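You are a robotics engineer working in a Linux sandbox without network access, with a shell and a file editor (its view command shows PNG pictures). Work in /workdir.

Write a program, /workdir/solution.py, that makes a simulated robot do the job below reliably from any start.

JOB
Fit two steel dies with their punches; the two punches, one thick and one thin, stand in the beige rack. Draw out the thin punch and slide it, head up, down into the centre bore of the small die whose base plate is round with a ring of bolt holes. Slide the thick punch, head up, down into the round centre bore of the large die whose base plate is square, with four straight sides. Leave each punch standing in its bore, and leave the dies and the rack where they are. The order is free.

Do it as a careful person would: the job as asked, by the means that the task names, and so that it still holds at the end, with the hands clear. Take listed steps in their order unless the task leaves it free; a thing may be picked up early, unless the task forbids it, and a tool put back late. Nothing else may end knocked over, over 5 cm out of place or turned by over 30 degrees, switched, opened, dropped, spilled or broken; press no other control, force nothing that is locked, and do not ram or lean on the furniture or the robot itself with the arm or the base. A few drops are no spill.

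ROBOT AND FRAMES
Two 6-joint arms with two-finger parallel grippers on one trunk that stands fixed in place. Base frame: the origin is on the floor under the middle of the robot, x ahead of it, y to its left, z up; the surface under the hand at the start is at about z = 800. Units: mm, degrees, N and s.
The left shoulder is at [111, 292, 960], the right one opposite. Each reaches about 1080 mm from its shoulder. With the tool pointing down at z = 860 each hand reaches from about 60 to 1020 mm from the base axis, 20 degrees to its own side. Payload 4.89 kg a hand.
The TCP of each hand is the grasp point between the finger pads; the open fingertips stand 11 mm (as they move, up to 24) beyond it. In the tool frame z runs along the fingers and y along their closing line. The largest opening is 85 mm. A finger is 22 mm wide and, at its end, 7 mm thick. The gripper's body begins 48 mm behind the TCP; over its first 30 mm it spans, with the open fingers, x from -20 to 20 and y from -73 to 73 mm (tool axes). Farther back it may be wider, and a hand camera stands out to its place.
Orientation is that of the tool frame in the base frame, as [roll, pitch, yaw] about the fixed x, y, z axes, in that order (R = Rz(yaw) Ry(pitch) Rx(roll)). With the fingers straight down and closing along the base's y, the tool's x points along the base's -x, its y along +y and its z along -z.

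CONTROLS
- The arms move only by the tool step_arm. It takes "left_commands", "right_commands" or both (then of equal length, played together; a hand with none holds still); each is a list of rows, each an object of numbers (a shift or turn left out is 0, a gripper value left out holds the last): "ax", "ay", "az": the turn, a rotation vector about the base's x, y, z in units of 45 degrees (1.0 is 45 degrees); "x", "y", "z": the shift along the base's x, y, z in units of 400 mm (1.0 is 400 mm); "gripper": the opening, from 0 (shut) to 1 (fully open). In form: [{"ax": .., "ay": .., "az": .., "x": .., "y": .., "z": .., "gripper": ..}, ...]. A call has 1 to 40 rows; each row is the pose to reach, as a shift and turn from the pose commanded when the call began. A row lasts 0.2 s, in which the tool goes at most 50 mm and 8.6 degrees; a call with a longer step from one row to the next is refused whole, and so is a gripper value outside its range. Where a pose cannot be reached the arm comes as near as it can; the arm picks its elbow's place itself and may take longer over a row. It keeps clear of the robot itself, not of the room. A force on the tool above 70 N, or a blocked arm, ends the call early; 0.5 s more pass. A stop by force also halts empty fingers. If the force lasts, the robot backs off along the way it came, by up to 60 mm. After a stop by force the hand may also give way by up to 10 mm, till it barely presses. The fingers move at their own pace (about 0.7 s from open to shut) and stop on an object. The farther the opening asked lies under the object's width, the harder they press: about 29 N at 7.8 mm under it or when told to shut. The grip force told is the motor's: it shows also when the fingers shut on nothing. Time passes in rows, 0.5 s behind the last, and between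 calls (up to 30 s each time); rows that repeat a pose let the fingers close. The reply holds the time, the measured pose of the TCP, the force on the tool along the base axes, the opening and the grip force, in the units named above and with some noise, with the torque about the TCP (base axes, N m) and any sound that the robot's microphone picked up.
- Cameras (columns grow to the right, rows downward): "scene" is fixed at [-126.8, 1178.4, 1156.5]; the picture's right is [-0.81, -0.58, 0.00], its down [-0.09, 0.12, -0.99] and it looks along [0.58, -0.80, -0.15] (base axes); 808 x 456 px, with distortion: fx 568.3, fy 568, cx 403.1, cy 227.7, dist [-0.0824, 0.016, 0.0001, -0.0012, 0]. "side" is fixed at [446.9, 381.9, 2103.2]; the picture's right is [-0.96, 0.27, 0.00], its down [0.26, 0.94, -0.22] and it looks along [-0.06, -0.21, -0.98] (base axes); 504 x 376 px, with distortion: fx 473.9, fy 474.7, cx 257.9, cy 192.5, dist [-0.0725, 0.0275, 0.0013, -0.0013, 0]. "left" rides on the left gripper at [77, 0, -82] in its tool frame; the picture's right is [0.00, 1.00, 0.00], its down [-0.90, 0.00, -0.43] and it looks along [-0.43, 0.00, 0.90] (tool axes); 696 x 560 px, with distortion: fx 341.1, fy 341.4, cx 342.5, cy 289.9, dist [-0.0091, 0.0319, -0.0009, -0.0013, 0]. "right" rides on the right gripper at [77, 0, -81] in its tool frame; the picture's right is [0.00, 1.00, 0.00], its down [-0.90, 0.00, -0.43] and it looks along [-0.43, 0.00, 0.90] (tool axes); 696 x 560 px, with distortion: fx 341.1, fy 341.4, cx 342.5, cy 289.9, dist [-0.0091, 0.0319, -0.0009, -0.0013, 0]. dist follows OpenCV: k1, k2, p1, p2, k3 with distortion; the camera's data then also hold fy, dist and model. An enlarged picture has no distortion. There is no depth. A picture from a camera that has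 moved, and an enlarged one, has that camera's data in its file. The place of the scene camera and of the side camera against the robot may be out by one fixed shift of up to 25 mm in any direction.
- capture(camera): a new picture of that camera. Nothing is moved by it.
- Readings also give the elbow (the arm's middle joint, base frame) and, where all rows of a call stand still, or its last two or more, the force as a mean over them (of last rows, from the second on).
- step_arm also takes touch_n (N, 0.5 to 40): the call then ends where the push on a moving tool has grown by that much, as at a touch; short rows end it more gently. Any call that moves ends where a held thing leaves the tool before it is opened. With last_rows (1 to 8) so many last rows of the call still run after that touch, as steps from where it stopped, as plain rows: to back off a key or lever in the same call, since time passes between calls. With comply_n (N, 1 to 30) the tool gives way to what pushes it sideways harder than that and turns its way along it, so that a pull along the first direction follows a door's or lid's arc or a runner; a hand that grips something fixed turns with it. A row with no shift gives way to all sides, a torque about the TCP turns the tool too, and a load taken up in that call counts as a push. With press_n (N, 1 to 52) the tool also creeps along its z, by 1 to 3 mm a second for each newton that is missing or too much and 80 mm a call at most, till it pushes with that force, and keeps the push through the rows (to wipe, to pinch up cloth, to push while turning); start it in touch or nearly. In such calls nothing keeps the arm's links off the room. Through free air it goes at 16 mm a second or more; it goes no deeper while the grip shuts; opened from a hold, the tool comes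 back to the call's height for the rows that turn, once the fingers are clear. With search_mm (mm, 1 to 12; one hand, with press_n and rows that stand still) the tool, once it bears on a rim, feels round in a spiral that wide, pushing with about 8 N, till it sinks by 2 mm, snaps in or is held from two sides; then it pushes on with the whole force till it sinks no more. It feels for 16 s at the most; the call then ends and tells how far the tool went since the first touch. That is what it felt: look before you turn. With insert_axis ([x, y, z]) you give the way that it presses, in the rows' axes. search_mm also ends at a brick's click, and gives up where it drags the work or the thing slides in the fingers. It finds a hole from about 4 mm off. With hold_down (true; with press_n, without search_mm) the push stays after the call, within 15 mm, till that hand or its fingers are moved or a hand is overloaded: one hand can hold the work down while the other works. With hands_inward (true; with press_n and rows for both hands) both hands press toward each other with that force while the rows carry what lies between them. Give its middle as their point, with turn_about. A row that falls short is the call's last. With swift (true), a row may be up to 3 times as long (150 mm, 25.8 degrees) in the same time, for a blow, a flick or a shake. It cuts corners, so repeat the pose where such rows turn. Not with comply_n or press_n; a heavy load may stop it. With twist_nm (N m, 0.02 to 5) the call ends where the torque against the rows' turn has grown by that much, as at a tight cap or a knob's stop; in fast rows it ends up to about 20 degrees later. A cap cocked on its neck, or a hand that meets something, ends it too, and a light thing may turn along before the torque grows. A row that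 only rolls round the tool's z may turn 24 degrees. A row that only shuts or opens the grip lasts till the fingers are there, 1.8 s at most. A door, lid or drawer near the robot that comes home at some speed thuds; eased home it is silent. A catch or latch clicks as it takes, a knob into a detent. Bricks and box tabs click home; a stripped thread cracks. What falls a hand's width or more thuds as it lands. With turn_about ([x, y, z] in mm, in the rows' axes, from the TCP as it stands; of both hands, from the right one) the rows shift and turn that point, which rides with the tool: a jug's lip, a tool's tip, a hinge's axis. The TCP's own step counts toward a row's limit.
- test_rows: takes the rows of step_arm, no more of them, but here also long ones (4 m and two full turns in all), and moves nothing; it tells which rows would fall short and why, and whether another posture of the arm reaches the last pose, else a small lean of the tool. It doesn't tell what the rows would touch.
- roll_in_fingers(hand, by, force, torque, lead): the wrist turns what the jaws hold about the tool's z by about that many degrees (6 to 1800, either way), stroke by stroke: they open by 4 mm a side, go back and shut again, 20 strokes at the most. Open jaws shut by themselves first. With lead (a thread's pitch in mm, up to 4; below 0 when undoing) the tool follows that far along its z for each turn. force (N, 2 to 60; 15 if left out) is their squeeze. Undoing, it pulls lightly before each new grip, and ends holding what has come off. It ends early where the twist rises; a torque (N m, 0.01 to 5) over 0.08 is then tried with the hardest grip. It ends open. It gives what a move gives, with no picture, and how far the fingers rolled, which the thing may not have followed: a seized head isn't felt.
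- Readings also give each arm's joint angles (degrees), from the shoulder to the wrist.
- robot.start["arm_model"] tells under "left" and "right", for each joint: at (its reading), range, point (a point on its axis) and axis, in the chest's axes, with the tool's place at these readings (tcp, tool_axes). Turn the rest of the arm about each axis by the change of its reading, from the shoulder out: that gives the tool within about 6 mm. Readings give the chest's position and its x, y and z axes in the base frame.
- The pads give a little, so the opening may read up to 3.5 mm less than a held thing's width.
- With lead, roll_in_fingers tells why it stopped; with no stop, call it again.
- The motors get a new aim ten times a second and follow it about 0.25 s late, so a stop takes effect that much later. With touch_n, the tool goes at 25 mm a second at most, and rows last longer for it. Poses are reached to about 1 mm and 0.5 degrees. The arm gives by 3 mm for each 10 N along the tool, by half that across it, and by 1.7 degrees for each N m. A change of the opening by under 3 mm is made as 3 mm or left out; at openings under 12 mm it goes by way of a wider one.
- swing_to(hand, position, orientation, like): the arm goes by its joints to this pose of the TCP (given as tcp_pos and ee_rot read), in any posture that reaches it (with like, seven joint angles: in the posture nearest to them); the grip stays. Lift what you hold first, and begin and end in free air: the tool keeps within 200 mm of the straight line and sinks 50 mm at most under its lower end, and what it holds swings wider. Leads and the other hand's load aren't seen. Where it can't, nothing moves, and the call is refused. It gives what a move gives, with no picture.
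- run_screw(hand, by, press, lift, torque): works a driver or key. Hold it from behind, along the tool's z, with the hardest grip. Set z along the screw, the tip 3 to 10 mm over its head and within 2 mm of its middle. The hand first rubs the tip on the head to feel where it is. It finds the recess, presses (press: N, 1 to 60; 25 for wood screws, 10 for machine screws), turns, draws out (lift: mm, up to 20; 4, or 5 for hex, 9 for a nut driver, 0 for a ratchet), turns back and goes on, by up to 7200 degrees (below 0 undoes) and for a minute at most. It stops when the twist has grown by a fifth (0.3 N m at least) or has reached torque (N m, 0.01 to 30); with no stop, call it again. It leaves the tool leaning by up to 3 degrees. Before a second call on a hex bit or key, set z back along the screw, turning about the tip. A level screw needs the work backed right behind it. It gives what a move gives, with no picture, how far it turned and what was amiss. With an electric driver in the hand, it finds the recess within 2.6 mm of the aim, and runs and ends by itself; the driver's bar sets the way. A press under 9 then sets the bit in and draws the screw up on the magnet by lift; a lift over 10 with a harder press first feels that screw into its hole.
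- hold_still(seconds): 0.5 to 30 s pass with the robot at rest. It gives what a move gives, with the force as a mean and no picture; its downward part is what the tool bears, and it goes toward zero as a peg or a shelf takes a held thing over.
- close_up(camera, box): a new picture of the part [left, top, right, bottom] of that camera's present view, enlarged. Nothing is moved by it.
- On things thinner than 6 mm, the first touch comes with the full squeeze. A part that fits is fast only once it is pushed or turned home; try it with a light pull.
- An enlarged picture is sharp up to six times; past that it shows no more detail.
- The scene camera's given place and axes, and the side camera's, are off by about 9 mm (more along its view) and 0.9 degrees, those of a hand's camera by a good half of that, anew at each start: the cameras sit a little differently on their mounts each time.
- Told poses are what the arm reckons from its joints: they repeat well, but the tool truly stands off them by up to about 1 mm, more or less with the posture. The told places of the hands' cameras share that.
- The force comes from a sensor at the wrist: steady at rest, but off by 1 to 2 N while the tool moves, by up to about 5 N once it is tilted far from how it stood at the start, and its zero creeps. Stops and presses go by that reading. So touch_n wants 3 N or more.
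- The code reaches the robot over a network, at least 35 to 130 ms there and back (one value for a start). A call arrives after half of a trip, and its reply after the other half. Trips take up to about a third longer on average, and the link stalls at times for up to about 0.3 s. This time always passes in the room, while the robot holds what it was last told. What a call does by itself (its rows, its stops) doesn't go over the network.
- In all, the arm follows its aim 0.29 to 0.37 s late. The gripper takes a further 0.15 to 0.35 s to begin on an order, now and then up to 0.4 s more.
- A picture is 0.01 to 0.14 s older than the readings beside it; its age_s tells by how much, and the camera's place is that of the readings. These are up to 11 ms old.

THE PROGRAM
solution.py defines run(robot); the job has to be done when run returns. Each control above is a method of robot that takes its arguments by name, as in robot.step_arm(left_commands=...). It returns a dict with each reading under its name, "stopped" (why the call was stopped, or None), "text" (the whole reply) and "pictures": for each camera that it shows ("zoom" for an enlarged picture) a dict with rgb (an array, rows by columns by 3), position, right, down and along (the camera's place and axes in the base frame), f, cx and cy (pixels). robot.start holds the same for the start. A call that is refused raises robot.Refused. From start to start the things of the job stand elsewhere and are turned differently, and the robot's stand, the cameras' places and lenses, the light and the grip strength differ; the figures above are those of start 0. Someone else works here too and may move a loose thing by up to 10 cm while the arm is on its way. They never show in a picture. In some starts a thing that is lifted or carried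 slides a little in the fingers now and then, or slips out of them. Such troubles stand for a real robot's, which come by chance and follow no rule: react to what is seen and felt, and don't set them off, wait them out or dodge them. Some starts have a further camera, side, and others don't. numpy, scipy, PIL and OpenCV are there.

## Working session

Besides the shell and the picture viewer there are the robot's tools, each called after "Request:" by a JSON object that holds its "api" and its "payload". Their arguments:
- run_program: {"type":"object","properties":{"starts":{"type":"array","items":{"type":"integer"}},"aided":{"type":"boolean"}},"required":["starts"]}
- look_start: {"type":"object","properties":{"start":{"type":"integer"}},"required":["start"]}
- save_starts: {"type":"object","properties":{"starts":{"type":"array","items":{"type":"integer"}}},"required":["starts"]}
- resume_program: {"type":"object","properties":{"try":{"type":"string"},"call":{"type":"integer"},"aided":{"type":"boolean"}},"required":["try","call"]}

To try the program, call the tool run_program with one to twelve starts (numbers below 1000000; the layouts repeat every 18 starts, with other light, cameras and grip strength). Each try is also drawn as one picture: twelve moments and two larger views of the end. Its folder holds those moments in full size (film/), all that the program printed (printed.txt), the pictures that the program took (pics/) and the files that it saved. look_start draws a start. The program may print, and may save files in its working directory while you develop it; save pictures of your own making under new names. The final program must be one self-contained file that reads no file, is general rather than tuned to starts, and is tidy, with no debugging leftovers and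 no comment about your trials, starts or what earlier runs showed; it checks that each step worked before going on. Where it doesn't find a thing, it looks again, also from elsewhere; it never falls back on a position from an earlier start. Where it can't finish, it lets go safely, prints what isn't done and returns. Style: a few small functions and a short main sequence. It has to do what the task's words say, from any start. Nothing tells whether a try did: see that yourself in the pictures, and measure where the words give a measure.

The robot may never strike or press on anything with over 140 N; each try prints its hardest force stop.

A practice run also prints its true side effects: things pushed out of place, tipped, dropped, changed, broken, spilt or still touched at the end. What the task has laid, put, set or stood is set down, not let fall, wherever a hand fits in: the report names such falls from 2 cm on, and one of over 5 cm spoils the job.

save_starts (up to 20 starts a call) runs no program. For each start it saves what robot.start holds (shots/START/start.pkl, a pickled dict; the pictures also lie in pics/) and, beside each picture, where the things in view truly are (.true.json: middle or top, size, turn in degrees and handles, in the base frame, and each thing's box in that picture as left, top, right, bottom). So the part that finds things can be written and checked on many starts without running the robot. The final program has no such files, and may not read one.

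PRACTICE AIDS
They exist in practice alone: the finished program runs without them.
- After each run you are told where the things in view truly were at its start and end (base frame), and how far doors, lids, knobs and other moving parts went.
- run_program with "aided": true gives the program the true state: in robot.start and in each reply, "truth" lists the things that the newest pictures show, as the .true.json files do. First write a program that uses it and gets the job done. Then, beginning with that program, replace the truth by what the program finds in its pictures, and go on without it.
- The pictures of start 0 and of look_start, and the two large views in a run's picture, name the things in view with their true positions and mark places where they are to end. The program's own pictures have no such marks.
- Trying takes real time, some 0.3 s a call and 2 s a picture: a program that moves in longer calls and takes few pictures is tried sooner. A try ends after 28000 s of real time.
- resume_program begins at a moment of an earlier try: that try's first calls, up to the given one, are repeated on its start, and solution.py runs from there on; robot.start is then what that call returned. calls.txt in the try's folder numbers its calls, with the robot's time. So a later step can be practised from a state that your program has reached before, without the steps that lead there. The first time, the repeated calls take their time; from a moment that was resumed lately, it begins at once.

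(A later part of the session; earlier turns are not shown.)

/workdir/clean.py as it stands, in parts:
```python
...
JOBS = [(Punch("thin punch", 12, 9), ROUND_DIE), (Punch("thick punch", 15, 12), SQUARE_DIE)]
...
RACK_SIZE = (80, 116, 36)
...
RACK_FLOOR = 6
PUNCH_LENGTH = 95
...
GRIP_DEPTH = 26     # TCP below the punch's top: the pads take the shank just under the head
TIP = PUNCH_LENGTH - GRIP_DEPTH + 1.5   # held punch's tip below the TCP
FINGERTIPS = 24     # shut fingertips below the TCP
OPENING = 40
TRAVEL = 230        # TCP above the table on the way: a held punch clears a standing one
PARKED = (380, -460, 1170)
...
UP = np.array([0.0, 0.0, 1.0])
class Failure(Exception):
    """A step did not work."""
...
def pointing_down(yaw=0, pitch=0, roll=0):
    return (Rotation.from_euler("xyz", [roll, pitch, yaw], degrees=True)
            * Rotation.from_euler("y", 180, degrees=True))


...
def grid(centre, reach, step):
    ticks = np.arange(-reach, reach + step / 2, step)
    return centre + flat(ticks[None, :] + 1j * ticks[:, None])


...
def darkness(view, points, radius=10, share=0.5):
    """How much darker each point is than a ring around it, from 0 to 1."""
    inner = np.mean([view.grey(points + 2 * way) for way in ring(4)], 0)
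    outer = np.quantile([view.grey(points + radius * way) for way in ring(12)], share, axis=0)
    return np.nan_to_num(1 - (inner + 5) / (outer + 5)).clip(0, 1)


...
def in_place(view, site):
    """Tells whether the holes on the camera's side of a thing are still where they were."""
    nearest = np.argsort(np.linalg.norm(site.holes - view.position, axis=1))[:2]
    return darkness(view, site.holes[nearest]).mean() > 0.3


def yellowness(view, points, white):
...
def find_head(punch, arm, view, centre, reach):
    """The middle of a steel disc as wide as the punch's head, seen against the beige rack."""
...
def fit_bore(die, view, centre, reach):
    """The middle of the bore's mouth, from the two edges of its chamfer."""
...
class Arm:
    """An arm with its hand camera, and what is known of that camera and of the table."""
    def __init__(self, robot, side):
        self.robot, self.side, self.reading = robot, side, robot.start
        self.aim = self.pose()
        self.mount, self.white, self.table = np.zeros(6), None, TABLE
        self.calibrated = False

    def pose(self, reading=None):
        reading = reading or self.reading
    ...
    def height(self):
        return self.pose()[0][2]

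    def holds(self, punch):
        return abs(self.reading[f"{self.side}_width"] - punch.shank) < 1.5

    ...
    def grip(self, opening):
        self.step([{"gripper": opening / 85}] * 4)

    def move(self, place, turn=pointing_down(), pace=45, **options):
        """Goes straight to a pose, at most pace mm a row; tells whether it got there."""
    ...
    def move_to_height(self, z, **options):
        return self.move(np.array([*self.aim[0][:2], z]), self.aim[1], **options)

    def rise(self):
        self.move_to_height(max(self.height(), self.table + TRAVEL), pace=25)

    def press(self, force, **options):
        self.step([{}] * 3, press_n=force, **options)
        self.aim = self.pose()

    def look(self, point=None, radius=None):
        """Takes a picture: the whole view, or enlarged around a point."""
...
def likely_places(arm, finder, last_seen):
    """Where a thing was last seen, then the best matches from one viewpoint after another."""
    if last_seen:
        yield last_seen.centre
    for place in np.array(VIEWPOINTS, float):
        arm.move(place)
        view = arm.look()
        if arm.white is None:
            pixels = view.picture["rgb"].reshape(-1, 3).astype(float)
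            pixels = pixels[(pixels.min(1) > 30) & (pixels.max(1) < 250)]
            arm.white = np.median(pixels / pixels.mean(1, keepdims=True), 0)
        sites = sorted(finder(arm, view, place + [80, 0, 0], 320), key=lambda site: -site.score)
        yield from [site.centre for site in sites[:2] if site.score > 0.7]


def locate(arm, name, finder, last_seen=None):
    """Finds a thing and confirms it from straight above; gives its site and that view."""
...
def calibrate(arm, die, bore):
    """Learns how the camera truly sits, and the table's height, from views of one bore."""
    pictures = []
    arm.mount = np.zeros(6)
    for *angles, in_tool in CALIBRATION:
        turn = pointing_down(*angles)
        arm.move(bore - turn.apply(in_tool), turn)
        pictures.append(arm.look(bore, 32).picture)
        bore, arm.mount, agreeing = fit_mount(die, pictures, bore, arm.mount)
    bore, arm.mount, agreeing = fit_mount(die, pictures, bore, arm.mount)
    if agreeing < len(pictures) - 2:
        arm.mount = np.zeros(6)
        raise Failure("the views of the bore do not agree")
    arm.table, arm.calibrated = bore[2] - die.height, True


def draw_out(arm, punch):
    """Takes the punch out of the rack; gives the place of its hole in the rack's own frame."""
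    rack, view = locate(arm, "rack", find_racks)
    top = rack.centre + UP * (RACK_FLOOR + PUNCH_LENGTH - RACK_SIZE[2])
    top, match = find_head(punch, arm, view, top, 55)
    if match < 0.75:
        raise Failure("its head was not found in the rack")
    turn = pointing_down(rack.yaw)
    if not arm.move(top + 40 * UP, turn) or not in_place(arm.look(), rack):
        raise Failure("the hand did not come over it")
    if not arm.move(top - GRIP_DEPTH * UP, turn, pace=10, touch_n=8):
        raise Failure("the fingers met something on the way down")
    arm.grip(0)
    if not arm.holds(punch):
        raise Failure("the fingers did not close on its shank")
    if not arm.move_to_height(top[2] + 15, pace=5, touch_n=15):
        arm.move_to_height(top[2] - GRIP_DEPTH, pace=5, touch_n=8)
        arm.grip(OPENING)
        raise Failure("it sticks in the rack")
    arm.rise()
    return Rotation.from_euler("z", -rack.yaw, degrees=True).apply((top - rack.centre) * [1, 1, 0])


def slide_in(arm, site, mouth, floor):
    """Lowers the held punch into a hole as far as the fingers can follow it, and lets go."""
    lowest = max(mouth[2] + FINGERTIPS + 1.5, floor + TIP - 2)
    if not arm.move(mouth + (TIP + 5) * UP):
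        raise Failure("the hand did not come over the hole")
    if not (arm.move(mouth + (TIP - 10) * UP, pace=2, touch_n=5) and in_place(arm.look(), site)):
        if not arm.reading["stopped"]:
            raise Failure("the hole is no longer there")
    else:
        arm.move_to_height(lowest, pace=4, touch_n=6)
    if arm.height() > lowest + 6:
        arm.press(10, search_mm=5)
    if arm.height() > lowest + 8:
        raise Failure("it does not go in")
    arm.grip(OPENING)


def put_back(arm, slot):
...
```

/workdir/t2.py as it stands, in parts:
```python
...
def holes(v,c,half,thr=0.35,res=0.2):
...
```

Request:
{"api": "resume_program", "payload": {"try": "007_start108", "call": 41}}

```text
start 108: the program ran to its end; ended at 87 s after 23 calls; force stops 0; side effects: punch thin is still touched; picture: runs/008_start108/film.png
truly, at the start (base frame, mm): thin punch middle [462.0, -80.0, 853.0], turned -90.0 degrees; 19b-110 die bore top [448.0, 187.0, 800.0], turned -113.0 degrees; thick punch middle [498.0, -80.0, 853.0], turned -90.0 degrees; 19b-410 die bore top [556.0, 396.0, 800.0], turned 178.0 degrees; square-flanged die middle [556.0, 382.0, 828.0], turned 176.0 degrees; hex die insert middle [762.0, 335.0, 806.0], turned -90.0 degrees; large hex die lock screw middle [827.0, 318.0, 844.0], turned to 0.0 degrees (shut 0.0, open 360.0); large hex die middle [827.0, 318.0, 831.0], turned -93.0 degrees; punch rack middle [480.0, -80.0, 818.0], turned -90.0 degrees; small hex-bored die middle [894.0, 474.0, 822.0], turned -96.0 degrees; small parts tray middle [585.0, -80.0, 810.0], turned -90.0 degrees; large hex-bored die middle [782.0, 186.0, 828.0], turned -92.0 degrees; field meter middle [492.0, -270.0, 816.0], turned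 -90.0 degrees; small hex key middle [665.0, -275.0, 809.0], turned -90.0 degrees; small round-bored die middle [953.0, 473.0, 822.0], turned -96.0 degrees; marker pen middle [934.0, 321.0, 805.0], turned -48.0 degrees
truly, at the end (base frame, mm): thin punch middle [447.0, 188.0, 917.0], turned -90.0 degrees; 19b-110 die bore top [448.0, 187.0, 800.0], turned -113.0 degrees; thick punch middle [498.0, -80.0, 853.0], turned -90.0 degrees; 19b-410 die bore top [556.0, 396.0, 800.0], turned 178.0 degrees; round-flanged die middle [457.0, 182.0, 822.0], turned -118.0 degrees; square-flanged die middle [556.0, 382.0, 828.0], turned 176.0 degrees; punch rack middle [480.0, -80.0, 818.0], turned -90.0 degrees; stub punch bag middle [724.0, 110.0, 837.0], turned -90.0 degrees; small parts tray middle [585.0, -80.0, 810.0], turned -90.0 degrees; large hex-bored die middle [782.0, 186.0, 828.0], turned -92.0 degrees; field meter's power key middle [430.0, -316.0, 832.0], slid to -0.0 (shut 0.0, open 2.0); hex die insert middle [762.0, 335.0, 806.0], turned -90.0 degrees; labelled insert pack middle [808.0, 109.0, 824.0], turned -90.0 degrees; punch blank bag middle [839.0, 43.0, 840.0], turned -90.0 degrees; large hex die lock screw middle [827.0, 318.0, 844.0], turned to 0.0 degrees (shut 0.0, open 360.0); large hex die middle [827.0, 318.0, 831.0], turned -93.0 degrees
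truly, parts that move: large hex die lock screw turns from 0 (shut) to 360 (open) degrees: 0 at the start, 0 to 0 on the way, 0 at the end; field meter's power key slides from 0 (shut) to 2 (open) mm: -0 at the start, -0 to -0 on the way, -0 at the end; carbide insert slides from 0 (shut) to 10 (open) mm: 0 at the start, 0 to 0 on the way, 0 at the end; press ram slides from 0 (shut) to 40 (open) mm: 0 at the start, 0 to 0 on the way, 0 at the end
```

```bash
cd /workdir; cat $(ls -d runs/* | tail -1)/log.txt; cat clean.py wrap.py > solution.py
```

```text
[0. 0. 0.] 1 1 {} tcp err [0. 0. 0.] tip err [0. 0. 0.]
[0. 0. 0.] 1 1 {} tcp err [0. 0. 0.] tip err [0. 0. 0.]
[0.3 0.  0. ] 1 1 {} tcp err [-0.3  0.   0. ] tip err [-0.3  0.   0. ]
[0.3 0.  0. ] 1 1 {} tcp err [-0.6  0.   0. ] tip err [-0.6  0.   0. ]
[-0.3  0.   0. ] 1 1 {} tcp err [-0.3  0.   0. ] tip err [-0.3  0.   0. ]
[0.  0.3 0. ] 1 1 {} tcp err [-0.3 -0.3  0. ] tip err [-0.3 -0.3  0. ]
[0.  0.3 0. ] 1 1 {} tcp err [-0.3 -0.6  0. ] tip err [-0.3 -0.6  0. ]
[ 0.  -0.6  0. ] 1 1 {} tcp err [-0.3  0.   0.1] tip err [-0.3  0.   0.1]
[0.6 0.  0. ] 1 1 {} tcp err [-0.9  0.   0. ] tip err [-0.9  0.   0. ]
[-1.  0.  0.] 1 1 {} tcp err [0.1 0.  0. ] tip err [0.1 0.  0. ]
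[0. 1. 0.] 1 1 {} tcp err [-0.6 -0.4  0. ] tip err [-0.6 -0.4  0. ]
[ 0.  0. -2.] 1 1 {'touch_n': 5} tcp err [-0.7 -0.4 -0.2] tip err [-0.7 -0.4 -0.2]
[ 0.  0. -2.] 1 1 {'touch_n': 5} tcp err [-0.8 -0.2 -0.4] tip err [-0.8 -0.2 -0.4]
[ 0.  0. -2.] 1 1 {'touch_n': 5} tcp err [-0.6 -0.2 -0.3] tip err [-0.6 -0.2 -0.3]
[ 0.  0. -2.] 1 1 {'touch_n': 5} tcp err [-1.  -0.3 -0.5] tip err [-1.  -0.3 -0.5]
[0. 0. 0.] 1 5 {} tcp err [-1.  -0.3 -0.5] tip err [-1.  -0.3 -0.5]
[0. 0. 8.] 1 1 {} tcp err [-0.7  0.  -0.1] tip err [-0.7  0.  -0.1]
[ 0.  0. -8.] 4 1 {'touch_n': 5} tcp err [-1.  -0.3  0.2] tip err [-1.  -0.3  0.2]
[0. 0. 8.] 1 1 {} tcp err [-0.9 -0.4  0.3] tip err [-0.9 -0.4  0.3]
[ 0.  0. -8.] 8 1 {'touch_n': 5} tcp err [-1.1 -0.4  0. ] tip err [-1.1 -0.4  0. ]
[0. 0. 8.] 1 1 {} tcp err [-0.8 -0.2  0.1] tip err [-0.8 -0.2  0.1]
[ 0.  0. -8.] 8 5 {} tcp err [-1.  -0.2 -0.2] tip err [-1.  -0.2 -0.2]
[0. 0. 0.] 1 1 {} tcp err [-1.  -0.2 -0.2] tip err [-1.  -0.2 -0.2]
```

```bash
cd /workdir; python - <<'E'
s=open('clean.py').read()
a=s.index('def draw_out('); 
s=s[:a]+'''def draw_out(arm, punch):
    """Takes the punch out of the rack; gives the rack's site and the mouth of the emptied hole."""
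    rack, view = locate(arm, "rack", find_racks)
    stick_out = (RACK_FLOOR + PUNCH_LENGTH - RACK_SIZE[2]) * UP
    top, match = find_head(punch, arm, view, rack.centre + stick_out, 55)
    if match < 0.75:
        raise Failure("its head was not found in the rack")
    if not (arm.move(top + 40 * UP, pointing_down(rack.yaw)) and in_place(arm.look(), rack)):
        raise Failure("the hand did not come over it")
    if not arm.move_to_height(top[2] - GRIP_DEPTH, pace=10, touch_n=8):
        raise Failure("the fingers met something on the way down")
    arm.grip(0)
    if not arm.holds(punch):
        raise Failure("the fingers did not close on its shank")
    place, turn = arm.pose()
    arm.tip = turn.inv().apply(top - PUNCH_LENGTH * UP - place) * [1, 0, 1]
    arm.move_to_height(top[2] + 15, pace=6)
    arm.rise()
    return rack, top - stick_out


def enter(arm, mouth):
    """Lowers the tip to a hole in stages, steering by the readings, and on into its mouth."""
    if not arm.move(mouth + (TIP + 25) * UP):
        return False
    for gap in (18, 12, 7, 3):
        place, turn = arm.pose()
        target = arm.aim[0] + 0.7 * (mouth - place - turn.apply(arm.tip))
        arm.move(np.array([*target[:2], mouth[2] + TIP + gap]), arm.aim[1], pace=3)
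    return arm.move_to_height(mouth[2] + TIP - 10, pace=2, touch_n=5)


def slide_in(arm, site, mouth, floor):
    """Slides the held punch down a hole as far as the fingers can follow it, and lets go."""
    lowest = max(mouth[2] + FINGERTIPS + 1.5, floor + TIP - 3)
    if any(enter(arm, mouth) for _ in range(3)):
        arm.move_to_height(lowest, pace=4, touch_n=6)
    for search in (2, 4):
        if lowest + 8 < arm.height() < mouth[2] + TIP + 5:
            arm.press(10, search_mm=search)
    if arm.height() > lowest + 8:
        raise Failure("it does not go in")
    if not in_place(arm.look(), site):
        raise Failure("the hole has moved")
    arm.grip(OPENING)


def insert(arm, punch, die, last_seen):
    """Carries the held punch to its die and slides it into the bore."""
    site, _ = locate(arm, die.name, partial(find_dies, die), last_seen)
    arm.move(site.centre + (TIP + 32) * UP)
    bore, quality = fit_bore(die, arm.look(site.centre, 25), site.centre, 6)
    if not arm.holds(punch):
        raise Failure("it slipped out of the fingers")
    if quality < 0.5:
        raise Failure("the bore is not clear to see")
    slide_in(arm, site, bore, arm.table)


def put_back(arm, rack, mouth):
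    """Returns the held punch to its hole in the rack, or at least lowers it till it bears."""
    arm.rise()
    try:
        now, _ = locate(arm, "rack", find_racks, rack)
        turned = Rotation.from_euler("z", now.yaw - rack.yaw, degrees=True)
        slide_in(arm, now, now.centre + turned.apply(mouth - rack.centre), arm.table + RACK_FLOOR)
    except Failure:
        arm.rise()
        arm.move(np.array([*mouth[:2], arm.table + TRAVEL]))
        arm.move_to_height(arm.table + TIP - 5, pace=10, touch_n=5)


def check_seated(arm):
    """Feels with shut fingers for the head just let go, and pushes it home if it stands high."""
    seated = arm.table + PUNCH_LENGTH + FINGERTIPS
    arm.move_to_height(seated + 25, pace=15)
    arm.grip(0)
    touched = not arm.move_to_height(seated - 5, pace=2, touch_n=4)
    if touched and arm.height() > seated + 3:
        arm.press(15)
    if not touched or arm.height() > seated + 3:
        raise Failure("its head is not at the height of a seated punch")


def fit_punch(arm, punch, die):
    site, _ = locate(arm, die.name, partial(find_dies, die))
    if not arm.calibrated:
        calibrate(arm, die, site.centre)
    origin = draw_out(arm, punch)
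    try:
        insert(arm, punch, die, site)
    finally:
        if arm.holds(punch):
            put_back(arm, *origin)
    check_seated(arm)


def run(robot):
    Arm(robot, "right").move(np.array(PARKED, float))
    arm = Arm(robot, "left")
    arm.grip(OPENING)
    for punch, die in JOBS:
        for _ in range(3):
            try:
                fit_punch(arm, punch, die)
                print(f"The {punch.name} stands in the {die.name}.")
                break
            except (Failure, robot.Refused) as trouble:
                print(f"Trouble with the {punch.name}: {trouble}.")
            finally:
                arm.withdraw()
        else:
            print(f"Not done: the {punch.name} is not in the {die.name}.")
'''
s=s.replace('''    def press(self''','''    def withdraw(self):
        self.grip(OPENING)
        self.rise()

    def press(self''')
s=s.replace('''        self.calibrated = False
''','''        self.calibrated = False
        self.tip = None     # of the held punch, in the tool frame
''')
s=s.replace('''    nearest = np.argsort(np.linalg.norm(site.holes - view.position, axis=1))[:2]
    return darkness(view, site.holes[nearest]).mean() > 0.3
''','''    nearest = np.argsort(np.linalg.norm(site.holes - view.position, axis=1))[:2]
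    leeway = grid(np.zeros(3), 3, 3).reshape(-1, 1, 3)
    return darkness(view, site.holes[nearest] + leeway).mean(1).max() > 0.55
''')
s=s.replace("finder(arm, view, place + [80, 0, 0], 320)","finder(arm, view, np.array([480, place[1]]), 300)")
s=s.replace('''    arm.table, arm.calibrated = bore[2] - die.height, True
''','''    arm.table, arm.calibrated = bore[2] - die.height, True
    arm.rise()
''')
open('clean.py','w').write(s)
E
cat clean.py wrap.py > solution.py; python -c "import clean"
cat > t11.py <<'E'
import glob,re,ast,numpy as np,sys
from scipy.spatial.transform import Rotation as R
np.set_printoptions(precision=1,suppress=True,linewidth=200,floatmode='fixed')
def pose(l):
    m=re.search(r'\} (\[.*?\]) (\[.*?\])',l); return np.array(ast.literal_eval(m.group(1))),R.from_euler('xyz',ast.literal_eval(m.group(2)),degrees=True)
def vec(l): return np.array(re.search(r'array\(\[(.*?)\]',l).group(1).split(','),float)
for d in sorted(glob.glob(sys.argv[1])):
    L=open(d+'/log.txt').read().splitlines(); out=d[-4:]; want=False
    for i,l in enumerate(L):
        if 'find_head' in l: head=vec(l); want=True
        if want and ' w ' in l and float(re.search(r' w ([\d.]+)',l).group(1))<15:
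            p,r=pose(l); off=r.inv().apply(head-[0,0,95]-p)*[1,0,1]; want=False
        if l.startswith('    fit_bore'): bore=vec(l); out+=' |'
        if "{'touch_n': 5}" in l:
            e=lambda l:(pose(l)[0]+pose(l)[1].apply(off)-bore)[:2]
            out+=f" {'HIT' if 'STOP' in l else 'in'}{e(L[i-1])}{e(l)}"
        if 'search_mm' in l: out+=f" SEARCH{e(l)}"
    print(out)
E
```

```text
(no output)
```

Request:
{"api": "run_program", "payload": {"starts": [100,101,102,106,108,109], "aided": true}}

```text
start 100: the program ran to its end; ended at 159 s after 103 calls; force stops 0; side effects: none; picture: runs/009_start100/film.png
truly, at the start (base frame, mm): thin punch middle [462.0, -180.0, 853.0], turned -90.0 degrees; 19b-110 die bore top [420.0, 115.0, 800.0], turned 20.0 degrees; thick punch middle [498.0, -180.0, 853.0], turned -90.0 degrees; field meter middle [492.0, -370.0, 816.0], turned -90.0 degrees; field meter's power key middle [430.0, -416.0, 832.0], slid to -0.0 (shut 0.0, open 2.0); punch rack middle [480.0, -180.0, 818.0], turned -90.0 degrees; small hex key middle [665.0, -375.0, 809.0], turned -90.0 degrees; small parts tray middle [585.0, -180.0, 810.0], turned -90.0 degrees; square-flanged die middle [596.0, 115.0, 828.0], turned 114.0 degrees; round-flanged die middle [417.0, 125.0, 822.0], turned 15.0 degrees; large hex key middle [778.0, -455.0, 812.0], turned -90.0 degrees; hex die insert middle [762.0, 235.0, 806.0], turned -90.0 degrees; large hex-bored die middle [782.0, 86.0, 828.0], turned -92.0 degrees; large hex die lock screw middle [827.0, 218.0, 844.0], turned to 0.0 degrees (shut 0.0, open 360.0); stub punch bag middle [724.0, 10.0, 837.0], turned -90.0 degrees; large hex die middle [827.0, 218.0, 831.0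], turned -93.0 degrees
truly, at the end (base frame, mm): thin punch middle [420.0, 115.0, 847.0], turned -90.0 degrees; 19b-110 die bore top [420.0, 115.0, 800.0], turned 20.0 degrees; thick punch middle [608.0, 122.0, 847.0], turned -90.0 degrees; square-flanged die middle [596.0, 115.0, 828.0], turned 114.0 degrees; large hex-bored die middle [782.0, 86.0, 828.0], turned -92.0 degrees; stub punch bag middle [724.0, 10.0, 837.0], turned -90.0 degrees; round-flanged die middle [417.0, 125.0, 822.0], turned 15.0 degrees; hex die insert middle [762.0, 235.0, 806.0], turned -90.0 degrees; large hex die lock screw middle [827.0, 218.0, 844.0], turned to 0.0 degrees (shut 0.0, open 360.0); large hex die middle [827.0, 218.0, 831.0], turned -93.0 degrees; labelled insert pack middle [808.0, 9.0, 824.0], turned -90.0 degrees; large hex-bored die middle [862.0, 90.0, 828.0], turned -92.0 degrees; punch blank bag middle [839.0, -57.0, 840.0], turned -90.0 degrees; field meter's power key middle [430.0, -416.0, 832.0], slid to -0.0 (shut 0.0, open 2.0); stepped die bag middle [887.0, -53.0, 855.0], turned -90.0 degrees; small parts tray middle [585.0, -180.0, 810.0], turned -90.0 degrees
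truly, parts that move: field meter's power key slides from 0 (shut) to 2 (open) mm: -0 at the start, -0 to -0 on the way, -0 at the end; large hex die lock screw turns from 0 (shut) to 360 (open) degrees: 0 at the start, 0 to 0 on the way, 0 at the end
The thin punch stands in the round die.
The thick punch stands in the square die.

start 101: the program ran to its end; ended at 134 s after 87 calls; force stops 0; side effects: none; picture: runs/009_start101/film.png
truly, at the start (base frame, mm): thin punch middle [412.0, -80.0, 853.0], turned -90.0 degrees; 19b-110 die bore top [402.0, 284.0, 800.0], turned 25.0 degrees; thick punch middle [448.0, -80.0, 853.0], turned -90.0 degrees; 19b-410 die bore top [570.0, 360.0, 800.0], turned -68.0 degrees; square-flanged die middle [582.0, 366.0, 828.0], turned -69.0 degrees; punch rack middle [430.0, -80.0, 818.0], turned -90.0 degrees; round-flanged die middle [399.0, 294.0, 822.0], turned 20.0 degrees; small parts tray middle [535.0, -80.0, 810.0], turned -90.0 degrees; hex die insert middle [712.0, 335.0, 806.0], turned -90.0 degrees; field meter middle [442.0, -270.0, 816.0], turned -90.0 degrees; stub punch bag middle [674.0, 110.0, 837.0], turned -90.0 degrees; large hex die lock screw middle [777.0, 318.0, 844.0], turned to 0.0 degrees (shut 0.0, open 360.0); small hex key middle [615.0, -275.0, 809.0], turned -90.0 degrees; large hex die middle [777.0, 318.0, 831.0], turned -93.0 degrees; field meter's power key middle [380.0, -316.0, 832.0], slid to -0.0 (shut 0.0, open 2.0); punch blank bag middle [789.0, 43.0, 840.0], turned -90.0 degrees
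truly, at the end (base frame, mm): thin punch middle [402.0, 284.0, 847.0], turned -90.0 degrees; 19b-110 die bore top [402.0, 284.0, 800.0], turned 25.0 degrees; thick punch middle [571.0, 360.0, 847.0], turned -90.0 degrees; square-flanged die middle [582.0, 366.0, 828.0], turned -69.0 degrees; hex die insert middle [712.0, 335.0, 806.0], turned -90.0 degrees; round-flanged die middle [399.0, 294.0, 822.0], turned 20.0 degrees; large hex die lock screw middle [777.0, 318.0, 844.0], turned to 0.0 degrees (shut 0.0, open 360.0); large hex die middle [777.0, 318.0, 831.0], turned -93.0 degrees; large hex-bored die middle [732.0, 186.0, 828.0], turned -92.0 degrees; large hex-bored die middle [812.0, 190.0, 828.0], turned -92.0 degrees; small hex-bored die middle [844.0, 474.0, 822.0], turned -96.0 degrees; stub punch bag middle [674.0, 110.0, 837.0], turned -90.0 degrees; field meter's power key middle [380.0, -316.0, 832.0], slid to -0.0 (shut 0.0, open 2.0); labelled insert pack middle [758.0, 109.0, 824.0], turned -90.0 degrees; field meter middle [442.0, -270.0, 816.0], turned -90.0 degrees; carbide insert middle [380.0, -705.0, 836.0], slid to 0.0 (shut 0.0, open 10.0)
truly, parts that move: large hex die lock screw turns from 0 (shut) to 360 (open) degrees: 0 at the start, 0 to 0 on the way, 0 at the end; field meter's power key slides from 0 (shut) to 2 (open) mm: -0 at the start, -0 to -0 on the way, -0 at the end; carbide insert slides from 0 (shut) to 10 (open) mm: 0 at the start, 0 to 0 on the way, 0 at the end; press ram slides from 0 (shut) to 40 (open) mm: 0 at the start, 0 to 0 on the way, 0 at the end
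The thin punch stands in the round die.
The thick punch stands in the square die.

start 102: the program ran to its end; ended at 130 s after 87 calls; force stops 0; side effects: none; picture: runs/009_start102/film.png
truly, at the start (base frame, mm): thin punch middle [462.0, -130.0, 853.0], turned -90.0 degrees; 19b-110 die bore top [546.0, 87.0, 800.0], turned -10.0 degrees; thick punch middle [498.0, -130.0, 853.0], turned -90.0 degrees; 19b-410 die bore top [619.0, 326.0, 800.0], turned 43.0 degrees; small hex key middle [664.0, -325.0, 809.0], turned -90.0 degrees; square-flanged die middle [609.0, 336.0, 828.0], turned 41.0 degrees; small parts tray middle [585.0, -130.0, 810.0], turned -90.0 degrees; field meter middle [492.0, -320.0, 816.0], turned -90.0 degrees; punch rack middle [480.0, -130.0, 818.0], turned -90.0 degrees; hex die insert middle [762.0, 285.0, 806.0], turned -90.0 degrees; large hex die lock screw middle [827.0, 268.0, 844.0], turned to 0.0 degrees (shut 0.0, open 360.0); large hex key middle [778.0, -405.0, 812.0], turned -90.0 degrees; field meter's power key middle [430.0, -366.0, 832.0], slid to -0.0 (shut 0.0, open 2.0); large hex die middle [827.0, 268.0, 831.0], turned -93.0 degrees; small hex-bored die middle [894.0, 424.0, 822.0], turned -96.0 degrees; punch blank bag middle [839.0, -7.0, 840.0], turned -90.0 degrees
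truly, at the end (base frame, mm): thin punch middle [546.0, 87.0, 847.0], turned -91.0 degrees; 19b-110 die bore top [546.0, 87.0, 800.0], turned -10.0 degrees; thick punch middle [619.0, 326.0, 847.0], turned -91.0 degrees; 19b-410 die bore top [619.0, 326.0, 800.0], turned 43.0 degrees; square-flanged die middle [609.0, 336.0, 828.0], turned 41.0 degrees; hex die insert middle [762.0, 285.0, 806.0], turned -90.0 degrees; large hex die lock screw middle [827.0, 268.0, 844.0], turned to 0.0 degrees (shut 0.0, open 360.0); large hex die middle [827.0, 268.0, 831.0], turned -93.0 degrees; round-flanged die middle [549.0, 97.0, 822.0], turned -16.0 degrees; large hex-bored die middle [782.0, 136.0, 828.0], turned -92.0 degrees; field meter's power key middle [430.0, -366.0, 832.0], slid to -0.0 (shut 0.0, open 2.0); small hex-bored die middle [894.0, 424.0, 822.0], turned -96.0 degrees; large hex-bored die middle [862.0, 140.0, 828.0], turned -92.0 degrees; stub punch bag middle [724.0, 60.0, 837.0], turned -90.0 degrees; marker pen middle [934.0, 271.0, 805.0], turned -48.0 degrees; field meter middle [492.0, -320.0, 816.0], turned -90.0 degrees
truly, parts that move: large hex die lock screw turns from 0 (shut) to 360 (open) degrees: 0 at the start, 0 to 0 on the way, 0 at the end; field meter's power key slides from 0 (shut) to 2 (open) mm: -0 at the start, -0 to -0 on the way, -0 at the end
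The thin punch stands in the round die.
The thick punch stands in the square die.

start 106: the program ran to its end; ended at 130 s after 89 calls; force stops 0; side effects: none; picture: runs/009_start106/film.png
truly, at the start (base frame, mm): thin punch middle [362.0, -130.0, 853.0], turned -90.0 degrees; 19b-110 die bore top [338.0, 105.0, 800.0], turned 36.0 degrees; thick punch middle [398.0, -130.0, 853.0], turned -90.0 degrees; square-flanged die middle [476.0, 308.0, 828.0], turned -46.0 degrees; small parts tray middle [485.0, -130.0, 810.0], turned -90.0 degrees; hex die insert middle [662.0, 285.0, 806.0], turned -90.0 degrees; large hex die lock screw middle [727.0, 268.0, 844.0], turned to 0.0 degrees (shut 0.0, open 360.0); punch rack middle [380.0, -130.0, 818.0], turned -90.0 degrees; large hex die middle [727.0, 268.0, 831.0], turned -93.0 degrees; round-flanged die middle [333.0, 114.0, 822.0], turned 30.0 degrees; small hex key middle [565.0, -325.0, 809.0], turned -90.0 degrees; large hex-bored die middle [682.0, 136.0, 828.0], turned -92.0 degrees; stub punch bag middle [624.0, 60.0, 837.0], turned -90.0 degrees; punch blank bag middle [739.0, -7.0, 840.0], turned -90.0 degrees; field meter middle [392.0, -320.0, 816.0], turned -90.0 degrees; large hex-bored die middle [762.0, 140.0, 828.0], turned -92.0 degrees
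truly, at the end (base frame, mm): thin punch middle [338.0, 105.0, 847.0], turned -91.0 degrees; 19b-110 die bore top [338.0, 105.0, 800.0], turned 36.0 degrees; thick punch middle [467.0, 298.0, 847.0], turned -90.0 degrees; square-flanged die middle [476.0, 308.0, 828.0], turned -46.0 degrees; hex die insert middle [662.0, 285.0, 806.0], turned -90.0 degrees; round-flanged die middle [333.0, 114.0, 822.0], turned 30.0 degrees; large hex die lock screw middle [727.0, 268.0, 844.0], turned to 0.0 degrees (shut 0.0, open 360.0); large hex die middle [727.0, 268.0, 831.0], turned -93.0 degrees; large hex-bored die middle [682.0, 136.0, 828.0], turned -92.0 degrees; field meter's power key middle [330.0, -366.0, 832.0], slid to -0.0 (shut 0.0, open 2.0); stub punch bag middle [624.0, 60.0, 837.0], turned -90.0 degrees; field meter middle [392.0, -320.0, 816.0], turned -90.0 degrees; large hex-bored die middle [762.0, 140.0, 828.0], turned -92.0 degrees; labelled insert pack middle [708.0, 59.0, 824.0], turned -90.0 degrees; small hex-bored die middle [794.0, 424.0, 822.0], turned -96.0 degrees; small hex key middle [565.0, -325.0, 809.0], turned -90.0 degrees
truly, parts that move: large hex die lock screw turns from 0 (shut) to 360 (open) degrees: 0 at the start, 0 to 0 on the way, 0 at the end; field meter's power key slides from 0 (shut) to 2 (open) mm: -0 at the start, -0 to -0 on the way, -0 at the end
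The thin punch stands in the round die.
The thick punch stands in the square die.

start 108: the program ran to its end; ended at 149 s after 99 calls; force stops 0; side effects: none; picture: runs/009_start108/film.png
truly, at the start (base frame, mm): thin punch middle [462.0, -80.0, 853.0], turned -90.0 degrees; 19b-110 die bore top [448.0, 187.0, 800.0], turned -113.0 degrees; thick punch middle [498.0, -80.0, 853.0], turned -90.0 degrees; 19b-410 die bore top [556.0, 396.0, 800.0], turned 178.0 degrees; square-flanged die middle [556.0, 382.0, 828.0], turned 176.0 degrees; hex die insert middle [762.0, 335.0, 806.0], turned -90.0 degrees; large hex die lock screw middle [827.0, 318.0, 844.0], turned to 0.0 degrees (shut 0.0, open 360.0); large hex die middle [827.0, 318.0, 831.0], turned -93.0 degrees; punch rack middle [480.0, -80.0, 818.0], turned -90.0 degrees; small hex-bored die middle [894.0, 474.0, 822.0], turned -96.0 degrees; small parts tray middle [585.0, -80.0, 810.0], turned -90.0 degrees; large hex-bored die middle [782.0, 186.0, 828.0], turned -92.0 degrees; field meter middle [492.0, -270.0, 816.0], turned -90.0 degrees; small hex key middle [665.0, -275.0, 809.0], turned -90.0 degrees; small round-bored die middle [953.0, 473.0, 822.0], turned -96.0 degrees; marker pen middle [934.0, 321.0, 805.0], turned -48.0 degrees
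truly, at the end (base frame, mm): thin punch middle [448.0, 188.0, 847.0], turned -90.0 degrees; 19b-110 die bore top [448.0, 187.0, 800.0], turned -113.0 degrees; thick punch middle [556.0, 396.0, 847.0], turned -91.0 degrees; 19b-410 die bore top [556.0, 396.0, 800.0], turned 178.0 degrees; square-flanged die middle [556.0, 382.0, 828.0], turned 176.0 degrees; hex die insert middle [762.0, 335.0, 806.0], turned -90.0 degrees; round-flanged die middle [457.0, 182.0, 822.0], turned -118.0 degrees; large hex die lock screw middle [827.0, 318.0, 844.0], turned to 0.0 degrees (shut 0.0, open 360.0); large hex die middle [827.0, 318.0, 831.0], turned -93.0 degrees; field meter's power key middle [430.0, -316.0, 832.0], slid to -0.0 (shut 0.0, open 2.0); large hex-bored die middle [782.0, 186.0, 828.0], turned -92.0 degrees; small hex-bored die middle [894.0, 474.0, 822.0], turned -96.0 degrees; stub punch bag middle [724.0, 110.0, 837.0], turned -90.0 degrees; field meter middle [492.0, -270.0, 816.0], turned -90.0 degrees; carbide insert middle [430.0, -705.0, 836.0], slid to 0.0 (shut 0.0, open 10.0); large hex-bored die middle [862.0, 190.0, 828.0], turned -92.0 degrees
truly, parts that move: large hex die lock screw turns from 0 (shut) to 360 (open) degrees: 0 at the start, 0 to 0 on the way, 0 at the end; field meter's power key slides from 0 (shut) to 2 (open) mm: -0 at the start, -0 to -0 on the way, -0 at the end; carbide insert slides from 0 (shut) to 10 (open) mm: 0 at the start, 0 to 0 on the way, 0 at the end; press ram slides from 0 (shut) to 40 (open) mm: 0 at the start, 0 to 0 on the way, 0 at the end
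The thin punch stands in the round die.
The thick punch stands in the square die.

start 109: the program ran to its end; ended at 134 s after 87 calls; force stops 0; side effects: none; picture: runs/009_start109/film.png
truly, at the start (base frame, mm): thin punch middle [362.0, -130.0, 853.0], turned -90.0 degrees; 19b-110 die bore top [318.0, 18.0, 800.0], turned -129.0 degrees; thick punch middle [398.0, -130.0, 853.0], turned -90.0 degrees; large hex key middle [678.0, -405.0, 812.0], turned -90.0 degrees; small hex key middle [564.0, -325.0, 809.0], turned -90.0 degrees; square-flanged die middle [499.0, 262.0, 828.0], turned 101.0 degrees; small parts tray middle [485.0, -130.0, 810.0], turned -90.0 degrees; large hex-bored die middle [682.0, 136.0, 828.0], turned -92.0 degrees; field meter middle [392.0, -320.0, 816.0], turned -90.0 degrees; large hex die lock screw middle [727.0, 268.0, 844.0], turned to 0.0 degrees (shut 0.0, open 360.0); hex die insert middle [662.0, 285.0, 806.0], turned -90.0 degrees; punch blank bag middle [739.0, -7.0, 840.0], turned -90.0 degrees; demagnetiser middle [820.0, -530.0, 847.0], turned -90.0 degrees; large hex die middle [727.0, 268.0, 831.0], turned -93.0 degrees; stub punch bag middle [624.0, 60.0, 837.0], turned -90.0 degrees; demagnetiser switch middle [737.0, -588.0, 846.0], turned to -0.0 degrees (shut 0.0, open 20.0)
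truly, at the end (base frame, mm): thin punch middle [318.0, 18.0, 847.0], turned -90.0 degrees; 19b-110 die bore top [318.0, 18.0, 800.0], turned -129.0 degrees; thick punch middle [511.0, 266.0, 847.0], turned -87.0 degrees; square-flanged die middle [499.0, 262.0, 828.0], turned 101.0 degrees; hex die insert middle [662.0, 285.0, 806.0], turned -90.0 degrees; large hex die lock screw middle [727.0, 268.0, 844.0], turned to 0.0 degrees (shut 0.0, open 360.0); large hex die middle [727.0, 268.0, 831.0], turned -93.0 degrees; large hex-bored die middle [682.0, 136.0, 828.0], turned -92.0 degrees; stub punch bag middle [624.0, 60.0, 837.0], turned -90.0 degrees; large hex-bored die middle [762.0, 140.0, 828.0], turned -92.0 degrees; field meter's power key middle [330.0, -366.0, 832.0], slid to -0.0 (shut 0.0, open 2.0); labelled insert pack middle [708.0, 59.0, 824.0], turned -90.0 degrees; field meter middle [392.0, -320.0, 816.0], turned -90.0 degrees; round-flanged die middle [325.0, 11.0, 822.0], turned -135.0 degrees; small hex-bored die middle [794.0, 424.0, 822.0], turned -96.0 degrees; marker pen middle [834.0, 271.0, 805.0], turned -48.0 degrees
truly, parts that move: large hex die lock screw turns from 0 (shut) to 360 (open) degrees: 0 at the start, 0 to 0 on the way, 0 at the end; demagnetiser switch turns from 0 (shut) to 20 (open) degrees: -0 at the start, -0 to -0 on the way, -0 at the end; field meter's power key slides from 0 (shut) to 2 (open) mm: -0 at the start, -0 to -0 on the way, -0 at the end; carbide insert slides from 0 (shut) to 10 (open) mm: 0 at the start, 0 to 0 on the way, 0 at the end
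The thin punch stands in the round die.
The thick punch stands in the square die.
```

```bash
cd /workdir; python t11.py 'runs/009*'; grep -h in_place runs/009*/log.txt | cut -c1-110 | head -12
```

```text
t100 | in[-0.1  0.1][-0.1  0.1] | HIT[0.2 0.2][0.2 0.4] HIT[ 0.1 -0.4][0.2 0.8] in[ 0.4 -0.4][ 0.2 -0.5]
t101 | in[ 0.2 -0.0][-0.1  0.1] | in[-0.4  0.2][-0.1 -0.1]
t102 | in[-0.3 -0.4][-0.3 -0.7] | in[ 0.2 -0.3][ 0.1 -0.2]
t106 | in[-0.3  0.4][-0.1  0.4] | in[0.4 0.5][-0.3  0.3]
t108 | HIT[-0.6  0.3][-0.6  0.4] HIT[0.2 0.5][-0.3  0.1] in[-0.2  0.2][0.2 0.4] | in[ 0.1 -0.2][0.3 0.1]
t109 | in[-0.3  0.0][0.1 0.1] | in[ 0.3 -0.4][0.2 0.7]
    in_place (np.True_, array([0.87, 0.85, 0.88, 0.81], dtype=float32))
    in_place (np.True_, array([0.94, 0.91, 0.97, 0.97, 0.58, 0.  ], dtype=float32))
    in_place (np.True_, array([0.91, 0.93, 0.87, 0.88], dtype=float32))
    in_place (np.True_, array([0.96, 0.94, 0.94, 0.79, 0.76, 0.95, 0.  ], dtype=float32))
    in_place (np.True_, array([0.92, 0.89, 0.9 , 0.89], dtype=float32))
    in_place (np.True_, array([0.91, 0.92, 0.95, 0.96, 0.  , 0.  ], dtype=float32))
    in_place (np.True_, array([0.92, 0.94, 0.88, 0.91], dtype=float32))
    in_place (np.True_, array([0.95, 0.93, 0.63, 0.  , 0.89, 0.  , 0.  ], dtype=float32))
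    in_place (np.True_, array([0.89, 0.9 , 0.89, 0.89], dtype=float32))
    in_place (np.True_, array([0.92, 0.96, 0.97, 0.  , 0.  , 0.2 ], dtype=float32))
    in_place (np.True_, array([0.91, 0.93, 0.88, 0.91], dtype=float32))
    in_place (np.True_, array([0.95, 0.93, 0.93, 0.98, 0.93, 0.88, 0.  ], dtype=float32))
```

```bash
cd /workdir; cat > fault.py <<'E'

_n = {'ins': 0}
_insert = insert
def insert(arm, punch, die, last_seen):
    _n['ins'] += 1
    if _n['ins'] == 1: raise Failure('INJECTED')
    if _n['ins'] == 2: last_seen = last_seen._replace(centre=last_seen.centre + [-60, 80, 0])
    if _n['ins'] == 3: arm.tip = arm.tip + [1.5, -1.5, 0]; last_seen = last_seen._replace(centre=last_seen.centre + [40, 40, 0])
    _insert(arm, punch, die, last_seen)
_run2 = run
class _Re:
    def __init__(s, r, start): s._r = r; s.start = start; s.Refused = r.Refused
    def __getattr__(s, n): return getattr(s._r, n)
def run(robot):
    P = np.array([t for t in robot.start['truth'] if t['name'] == 'thin punch'][0]['centre']) + [18, 0, 0]
    r = Arm(robot, 'right'); r.move(np.array(PARKED, float))
    a = Arm(robot, 'left'); a.move(np.array([P[0] + 28, P[1] + 85, 1000.])); a.grip(0)
    a.move_to_height(845, pace=20, touch_n=10)
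    a.move(np.array([P[0] + 28, P[1] + 85, 845.]) + [0, -1, 0])
    a.move_to_height(1000); a.move(np.array([P[0] - 70, P[1] + 48, 1000.])); a.move_to_height(845, pace=20, touch_n=10)
    a.move(np.array([P[0] - 30, P[1] + 48, 845.]), pace=3)
    a.move(np.array([P[0] - 70, P[1] + 48, 845.])); a.move_to_height(1050)
    st = dict(a.reading); st['pictures'] = robot.capture(camera='left')['pictures']
    _run2(_Re(robot, st))
E
cat clean.py wrap.py fault.py > solution.py
```

```text
(no output)
```

Request:
{"api": "run_program", "payload": {"starts": [121,130], "aided": true}}

```text
start 121: the program ran to its end; ended at 286 s after 223 calls; force stops 0; side effects: none; picture: runs/010_start121/film.png
truly, at the start (base frame, mm): thin punch middle [412.0, -130.0, 853.0], turned -90.0 degrees; 19b-110 die bore top [529.0, 93.0, 800.0], turned -67.0 degrees; thick punch middle [448.0, -130.0, 853.0], turned -90.0 degrees; 19b-410 die bore top [520.0, 285.0, 800.0], turned 153.0 degrees; small parts tray middle [535.0, -130.0, 810.0], turned -90.0 degrees; square-flanged die middle [514.0, 272.0, 828.0], turned 152.0 degrees; small hex key middle [614.0, -325.0, 809.0], turned -90.0 degrees; punch rack middle [430.0, -130.0, 818.0], turned -90.0 degrees; hex die insert middle [712.0, 285.0, 806.0], turned -90.0 degrees; large hex die lock screw middle [777.0, 268.0, 844.0], turned to 0.0 degrees (shut 0.0, open 360.0); field meter middle [442.0, -320.0, 816.0], turned -90.0 degrees; large hex die middle [777.0, 268.0, 831.0], turned -93.0 degrees; stub punch bag middle [674.0, 60.0, 837.0], turned -90.0 degrees; punch blank bag middle [789.0, -7.0, 840.0], turned -90.0 degrees; large hex-bored die middle [732.0, 136.0, 828.0], turned -92.0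 degrees; round-flanged die middle [539.0, 96.0, 822.0], turned -72.0 degrees
truly, at the end (base frame, mm): thin punch middle [434.0, -130.0, 840.0], turned -83.0 degrees; 19b-110 die bore top [529.0, 93.0, 800.0], turned -67.0 degrees; thick punch middle [463.0, -136.0, 853.0], turned -114.0 degrees; field meter's power key middle [380.0, -366.0, 832.0], slid to -0.0 (shut 0.0, open 2.0); field meter middle [442.0, -320.0, 816.0], turned -90.0 degrees; carbide insert middle [380.0, -755.0, 836.0], slid to 0.0 (shut 0.0, open 10.0); small hex key middle [614.0, -325.0, 809.0], turned -90.0 degrees
truly, parts that move: large hex die lock screw turns from 0 (shut) to 360 (open) degrees: 0 at the start, 0 to 0 on the way, 0 at the end; field meter's power key slides from 0 (shut) to 2 (open) mm: -0 at the start, -0 to -0 on the way, -0 at the end; carbide insert slides from 0 (shut) to 10 (open) mm: 0 at the start, 0 to 0 on the way, 0 at the end
Trouble with the thin punch: INJECTED.
Trouble with the thin punch: the rack was not found.
Trouble with the thin punch: the rack was not found.
Not done: the thin punch is not in the round die.
Trouble with the thick punch: the rack was not found.
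Trouble with the thick punch: the rack was not found.
Trouble with the thick punch: the rack was not found.
Not done: the thick punch is not in the square die.

start 130: the program ran to its end; ended at 305 s after 211 calls; force stops 0; side effects: none; picture: runs/010_start130/film.png
truly, at the start (base frame, mm): thin punch middle [412.0, -130.0, 853.0], turned -90.0 degrees; 19b-110 die bore top [403.0, 138.0, 800.0], turned -66.0 degrees; thick punch middle [448.0, -130.0, 853.0], turned -90.0 degrees; 19b-410 die bore top [539.0, 369.0, 800.0], turned -41.0 degrees; small parts tray middle [535.0, -130.0, 810.0], turned -90.0 degrees; small hex key middle [614.0, -325.0, 809.0], turned -90.0 degrees; punch rack middle [430.0, -130.0, 818.0], turned -90.0 degrees; punch blank bag middle [789.0, -7.0, 840.0], turned -90.0 degrees; large hex key middle [728.0, -405.0, 812.0], turned -90.0 degrees; square-flanged die middle [548.0, 380.0, 828.0], turned -43.0 degrees; field meter middle [442.0, -320.0, 816.0], turned -90.0 degrees; stub punch bag middle [674.0, 60.0, 837.0], turned -90.0 degrees; large hex die lock screw middle [777.0, 268.0, 844.0], turned to 0.0 degrees (shut 0.0, open 360.0); hex die insert middle [712.0, 285.0, 806.0], turned -90.0 degrees; stepped die bag middle [837.0, -3.0, 855.0], turned -90.0 degrees; labelled insert pack middle [758.0, 59.0, 824.0], turned -90.0 degrees
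truly, at the end (base frame, mm): thin punch middle [413.0, -124.0, 840.0], turned -90.0 degrees; 19b-110 die bore top [403.0, 138.0, 800.0], turned -66.0 degrees; thick punch middle [539.0, 368.0, 847.0], turned -98.0 degrees; square-flanged die middle [548.0, 380.0, 828.0], turned -43.0 degrees; hex die insert middle [712.0, 285.0, 806.0], turned -90.0 degrees; large hex die lock screw middle [777.0, 268.0, 844.0], turned to 0.0 degrees (shut 0.0, open 360.0); large hex die middle [777.0, 268.0, 831.0], turned -93.0 degrees; round-flanged die middle [413.0, 141.0, 822.0], turned -71.0 degrees; field meter's power key middle [380.0, -366.0, 832.0], slid to -0.0 (shut 0.0, open 2.0); large hex-bored die middle [732.0, 136.0, 828.0], turned -92.0 degrees; small hex-bored die middle [844.0, 424.0, 822.0], turned -96.0 degrees; field meter middle [442.0, -320.0, 816.0], turned -90.0 degrees; large hex-bored die middle [812.0, 140.0, 828.0], turned -92.0 degrees; marker pen middle [884.0, 271.0, 805.0], turned -48.0 degrees; stub punch bag middle [674.0, 60.0, 837.0], turned -90.0 degrees; small round-bored die middle [903.0, 423.0, 822.0], turned -96.0 degrees
truly, parts that move: large hex die lock screw turns from 0 (shut) to 360 (open) degrees: 0 at the start, 0 to 0 on the way, 0 at the end; field meter's power key slides from 0 (shut) to 2 (open) mm: -0 at the start, -0 to -0 on the way, -0 at the end; carbide insert slides from 0 (shut) to 10 (open) mm: 0 at the start, 0 to 0 on the way, 0 at the end
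Trouble with the thin punch: INJECTED.
Trouble with the thin punch: its head was not found in the rack.
Trouble with the thin punch: its head was not found in the rack.
Not done: the thin punch is not in the round die.
Trouble with the thick punch: the rack was not found.
The thick punch stands in the square die.
```

```bash
cd /workdir; python t11.py 'runs/010*'; grep -h -E "find_head|search_mm" runs/010*/log.txt | cut -c1-150;  grep -h -A2 find_head runs/010_start121/log.txt | head -3 | cut -c1-200
```

```text
    find_head (array([ 426.68, -129.6 ,  900.98]), np.float64(1.0))
    find_head (array([ 426.67, -129.33,  901.03]), np.float64(1.0))
    find_head (array([ 460.25, -133.07,  901.03]), np.float64(0.5277777777777778))
    find_head (array([ 460.13, -133.02,  901.03]), np.float64(0.5277777777777778))
    find_head (array([ 461.38, -133.74,  901.03]), np.float64(1.0))
192 t 290.9 l {'press_n': 10, 'search_mm': 2} [538.5, 368.1, 880.6] [-180.0, -0.1, 179.6] F [-0.2, 0.7, 1.4] w 12.1 33.2 STOP stopped in row 3 (left h
    find_head (array([ 426.68, -129.6 ,  900.98]), np.float64(1.0))
34 t 72.6 l {} [426.5, -129.4, 941.4] [-180.0, -0.1, 171.1] F [1.0, 0.2, -0.3] w 40.0 0.1 
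35 capture  [('thin ', [427.0, -130.0, 853.0], 0), ('thick', [462.0, -135.0, 853.0], 0)]Traceback (most recent call last):
  File "/workdir/t11.py", line 16, in <module>
    out+=f" {'HIT' if 'STOP' in l else 'in'}{e(L[i-1])}{e(l)}"
                                             ~^^^^^^^^
  File "/workdir/t11.py", line 15, in <lambda>
    e=lambda l:(pose(l)[0]+pose(l)[1].apply(off)-bore)[:2]
                                                 ^^^^
NameError: name 'bore' is not defined
```

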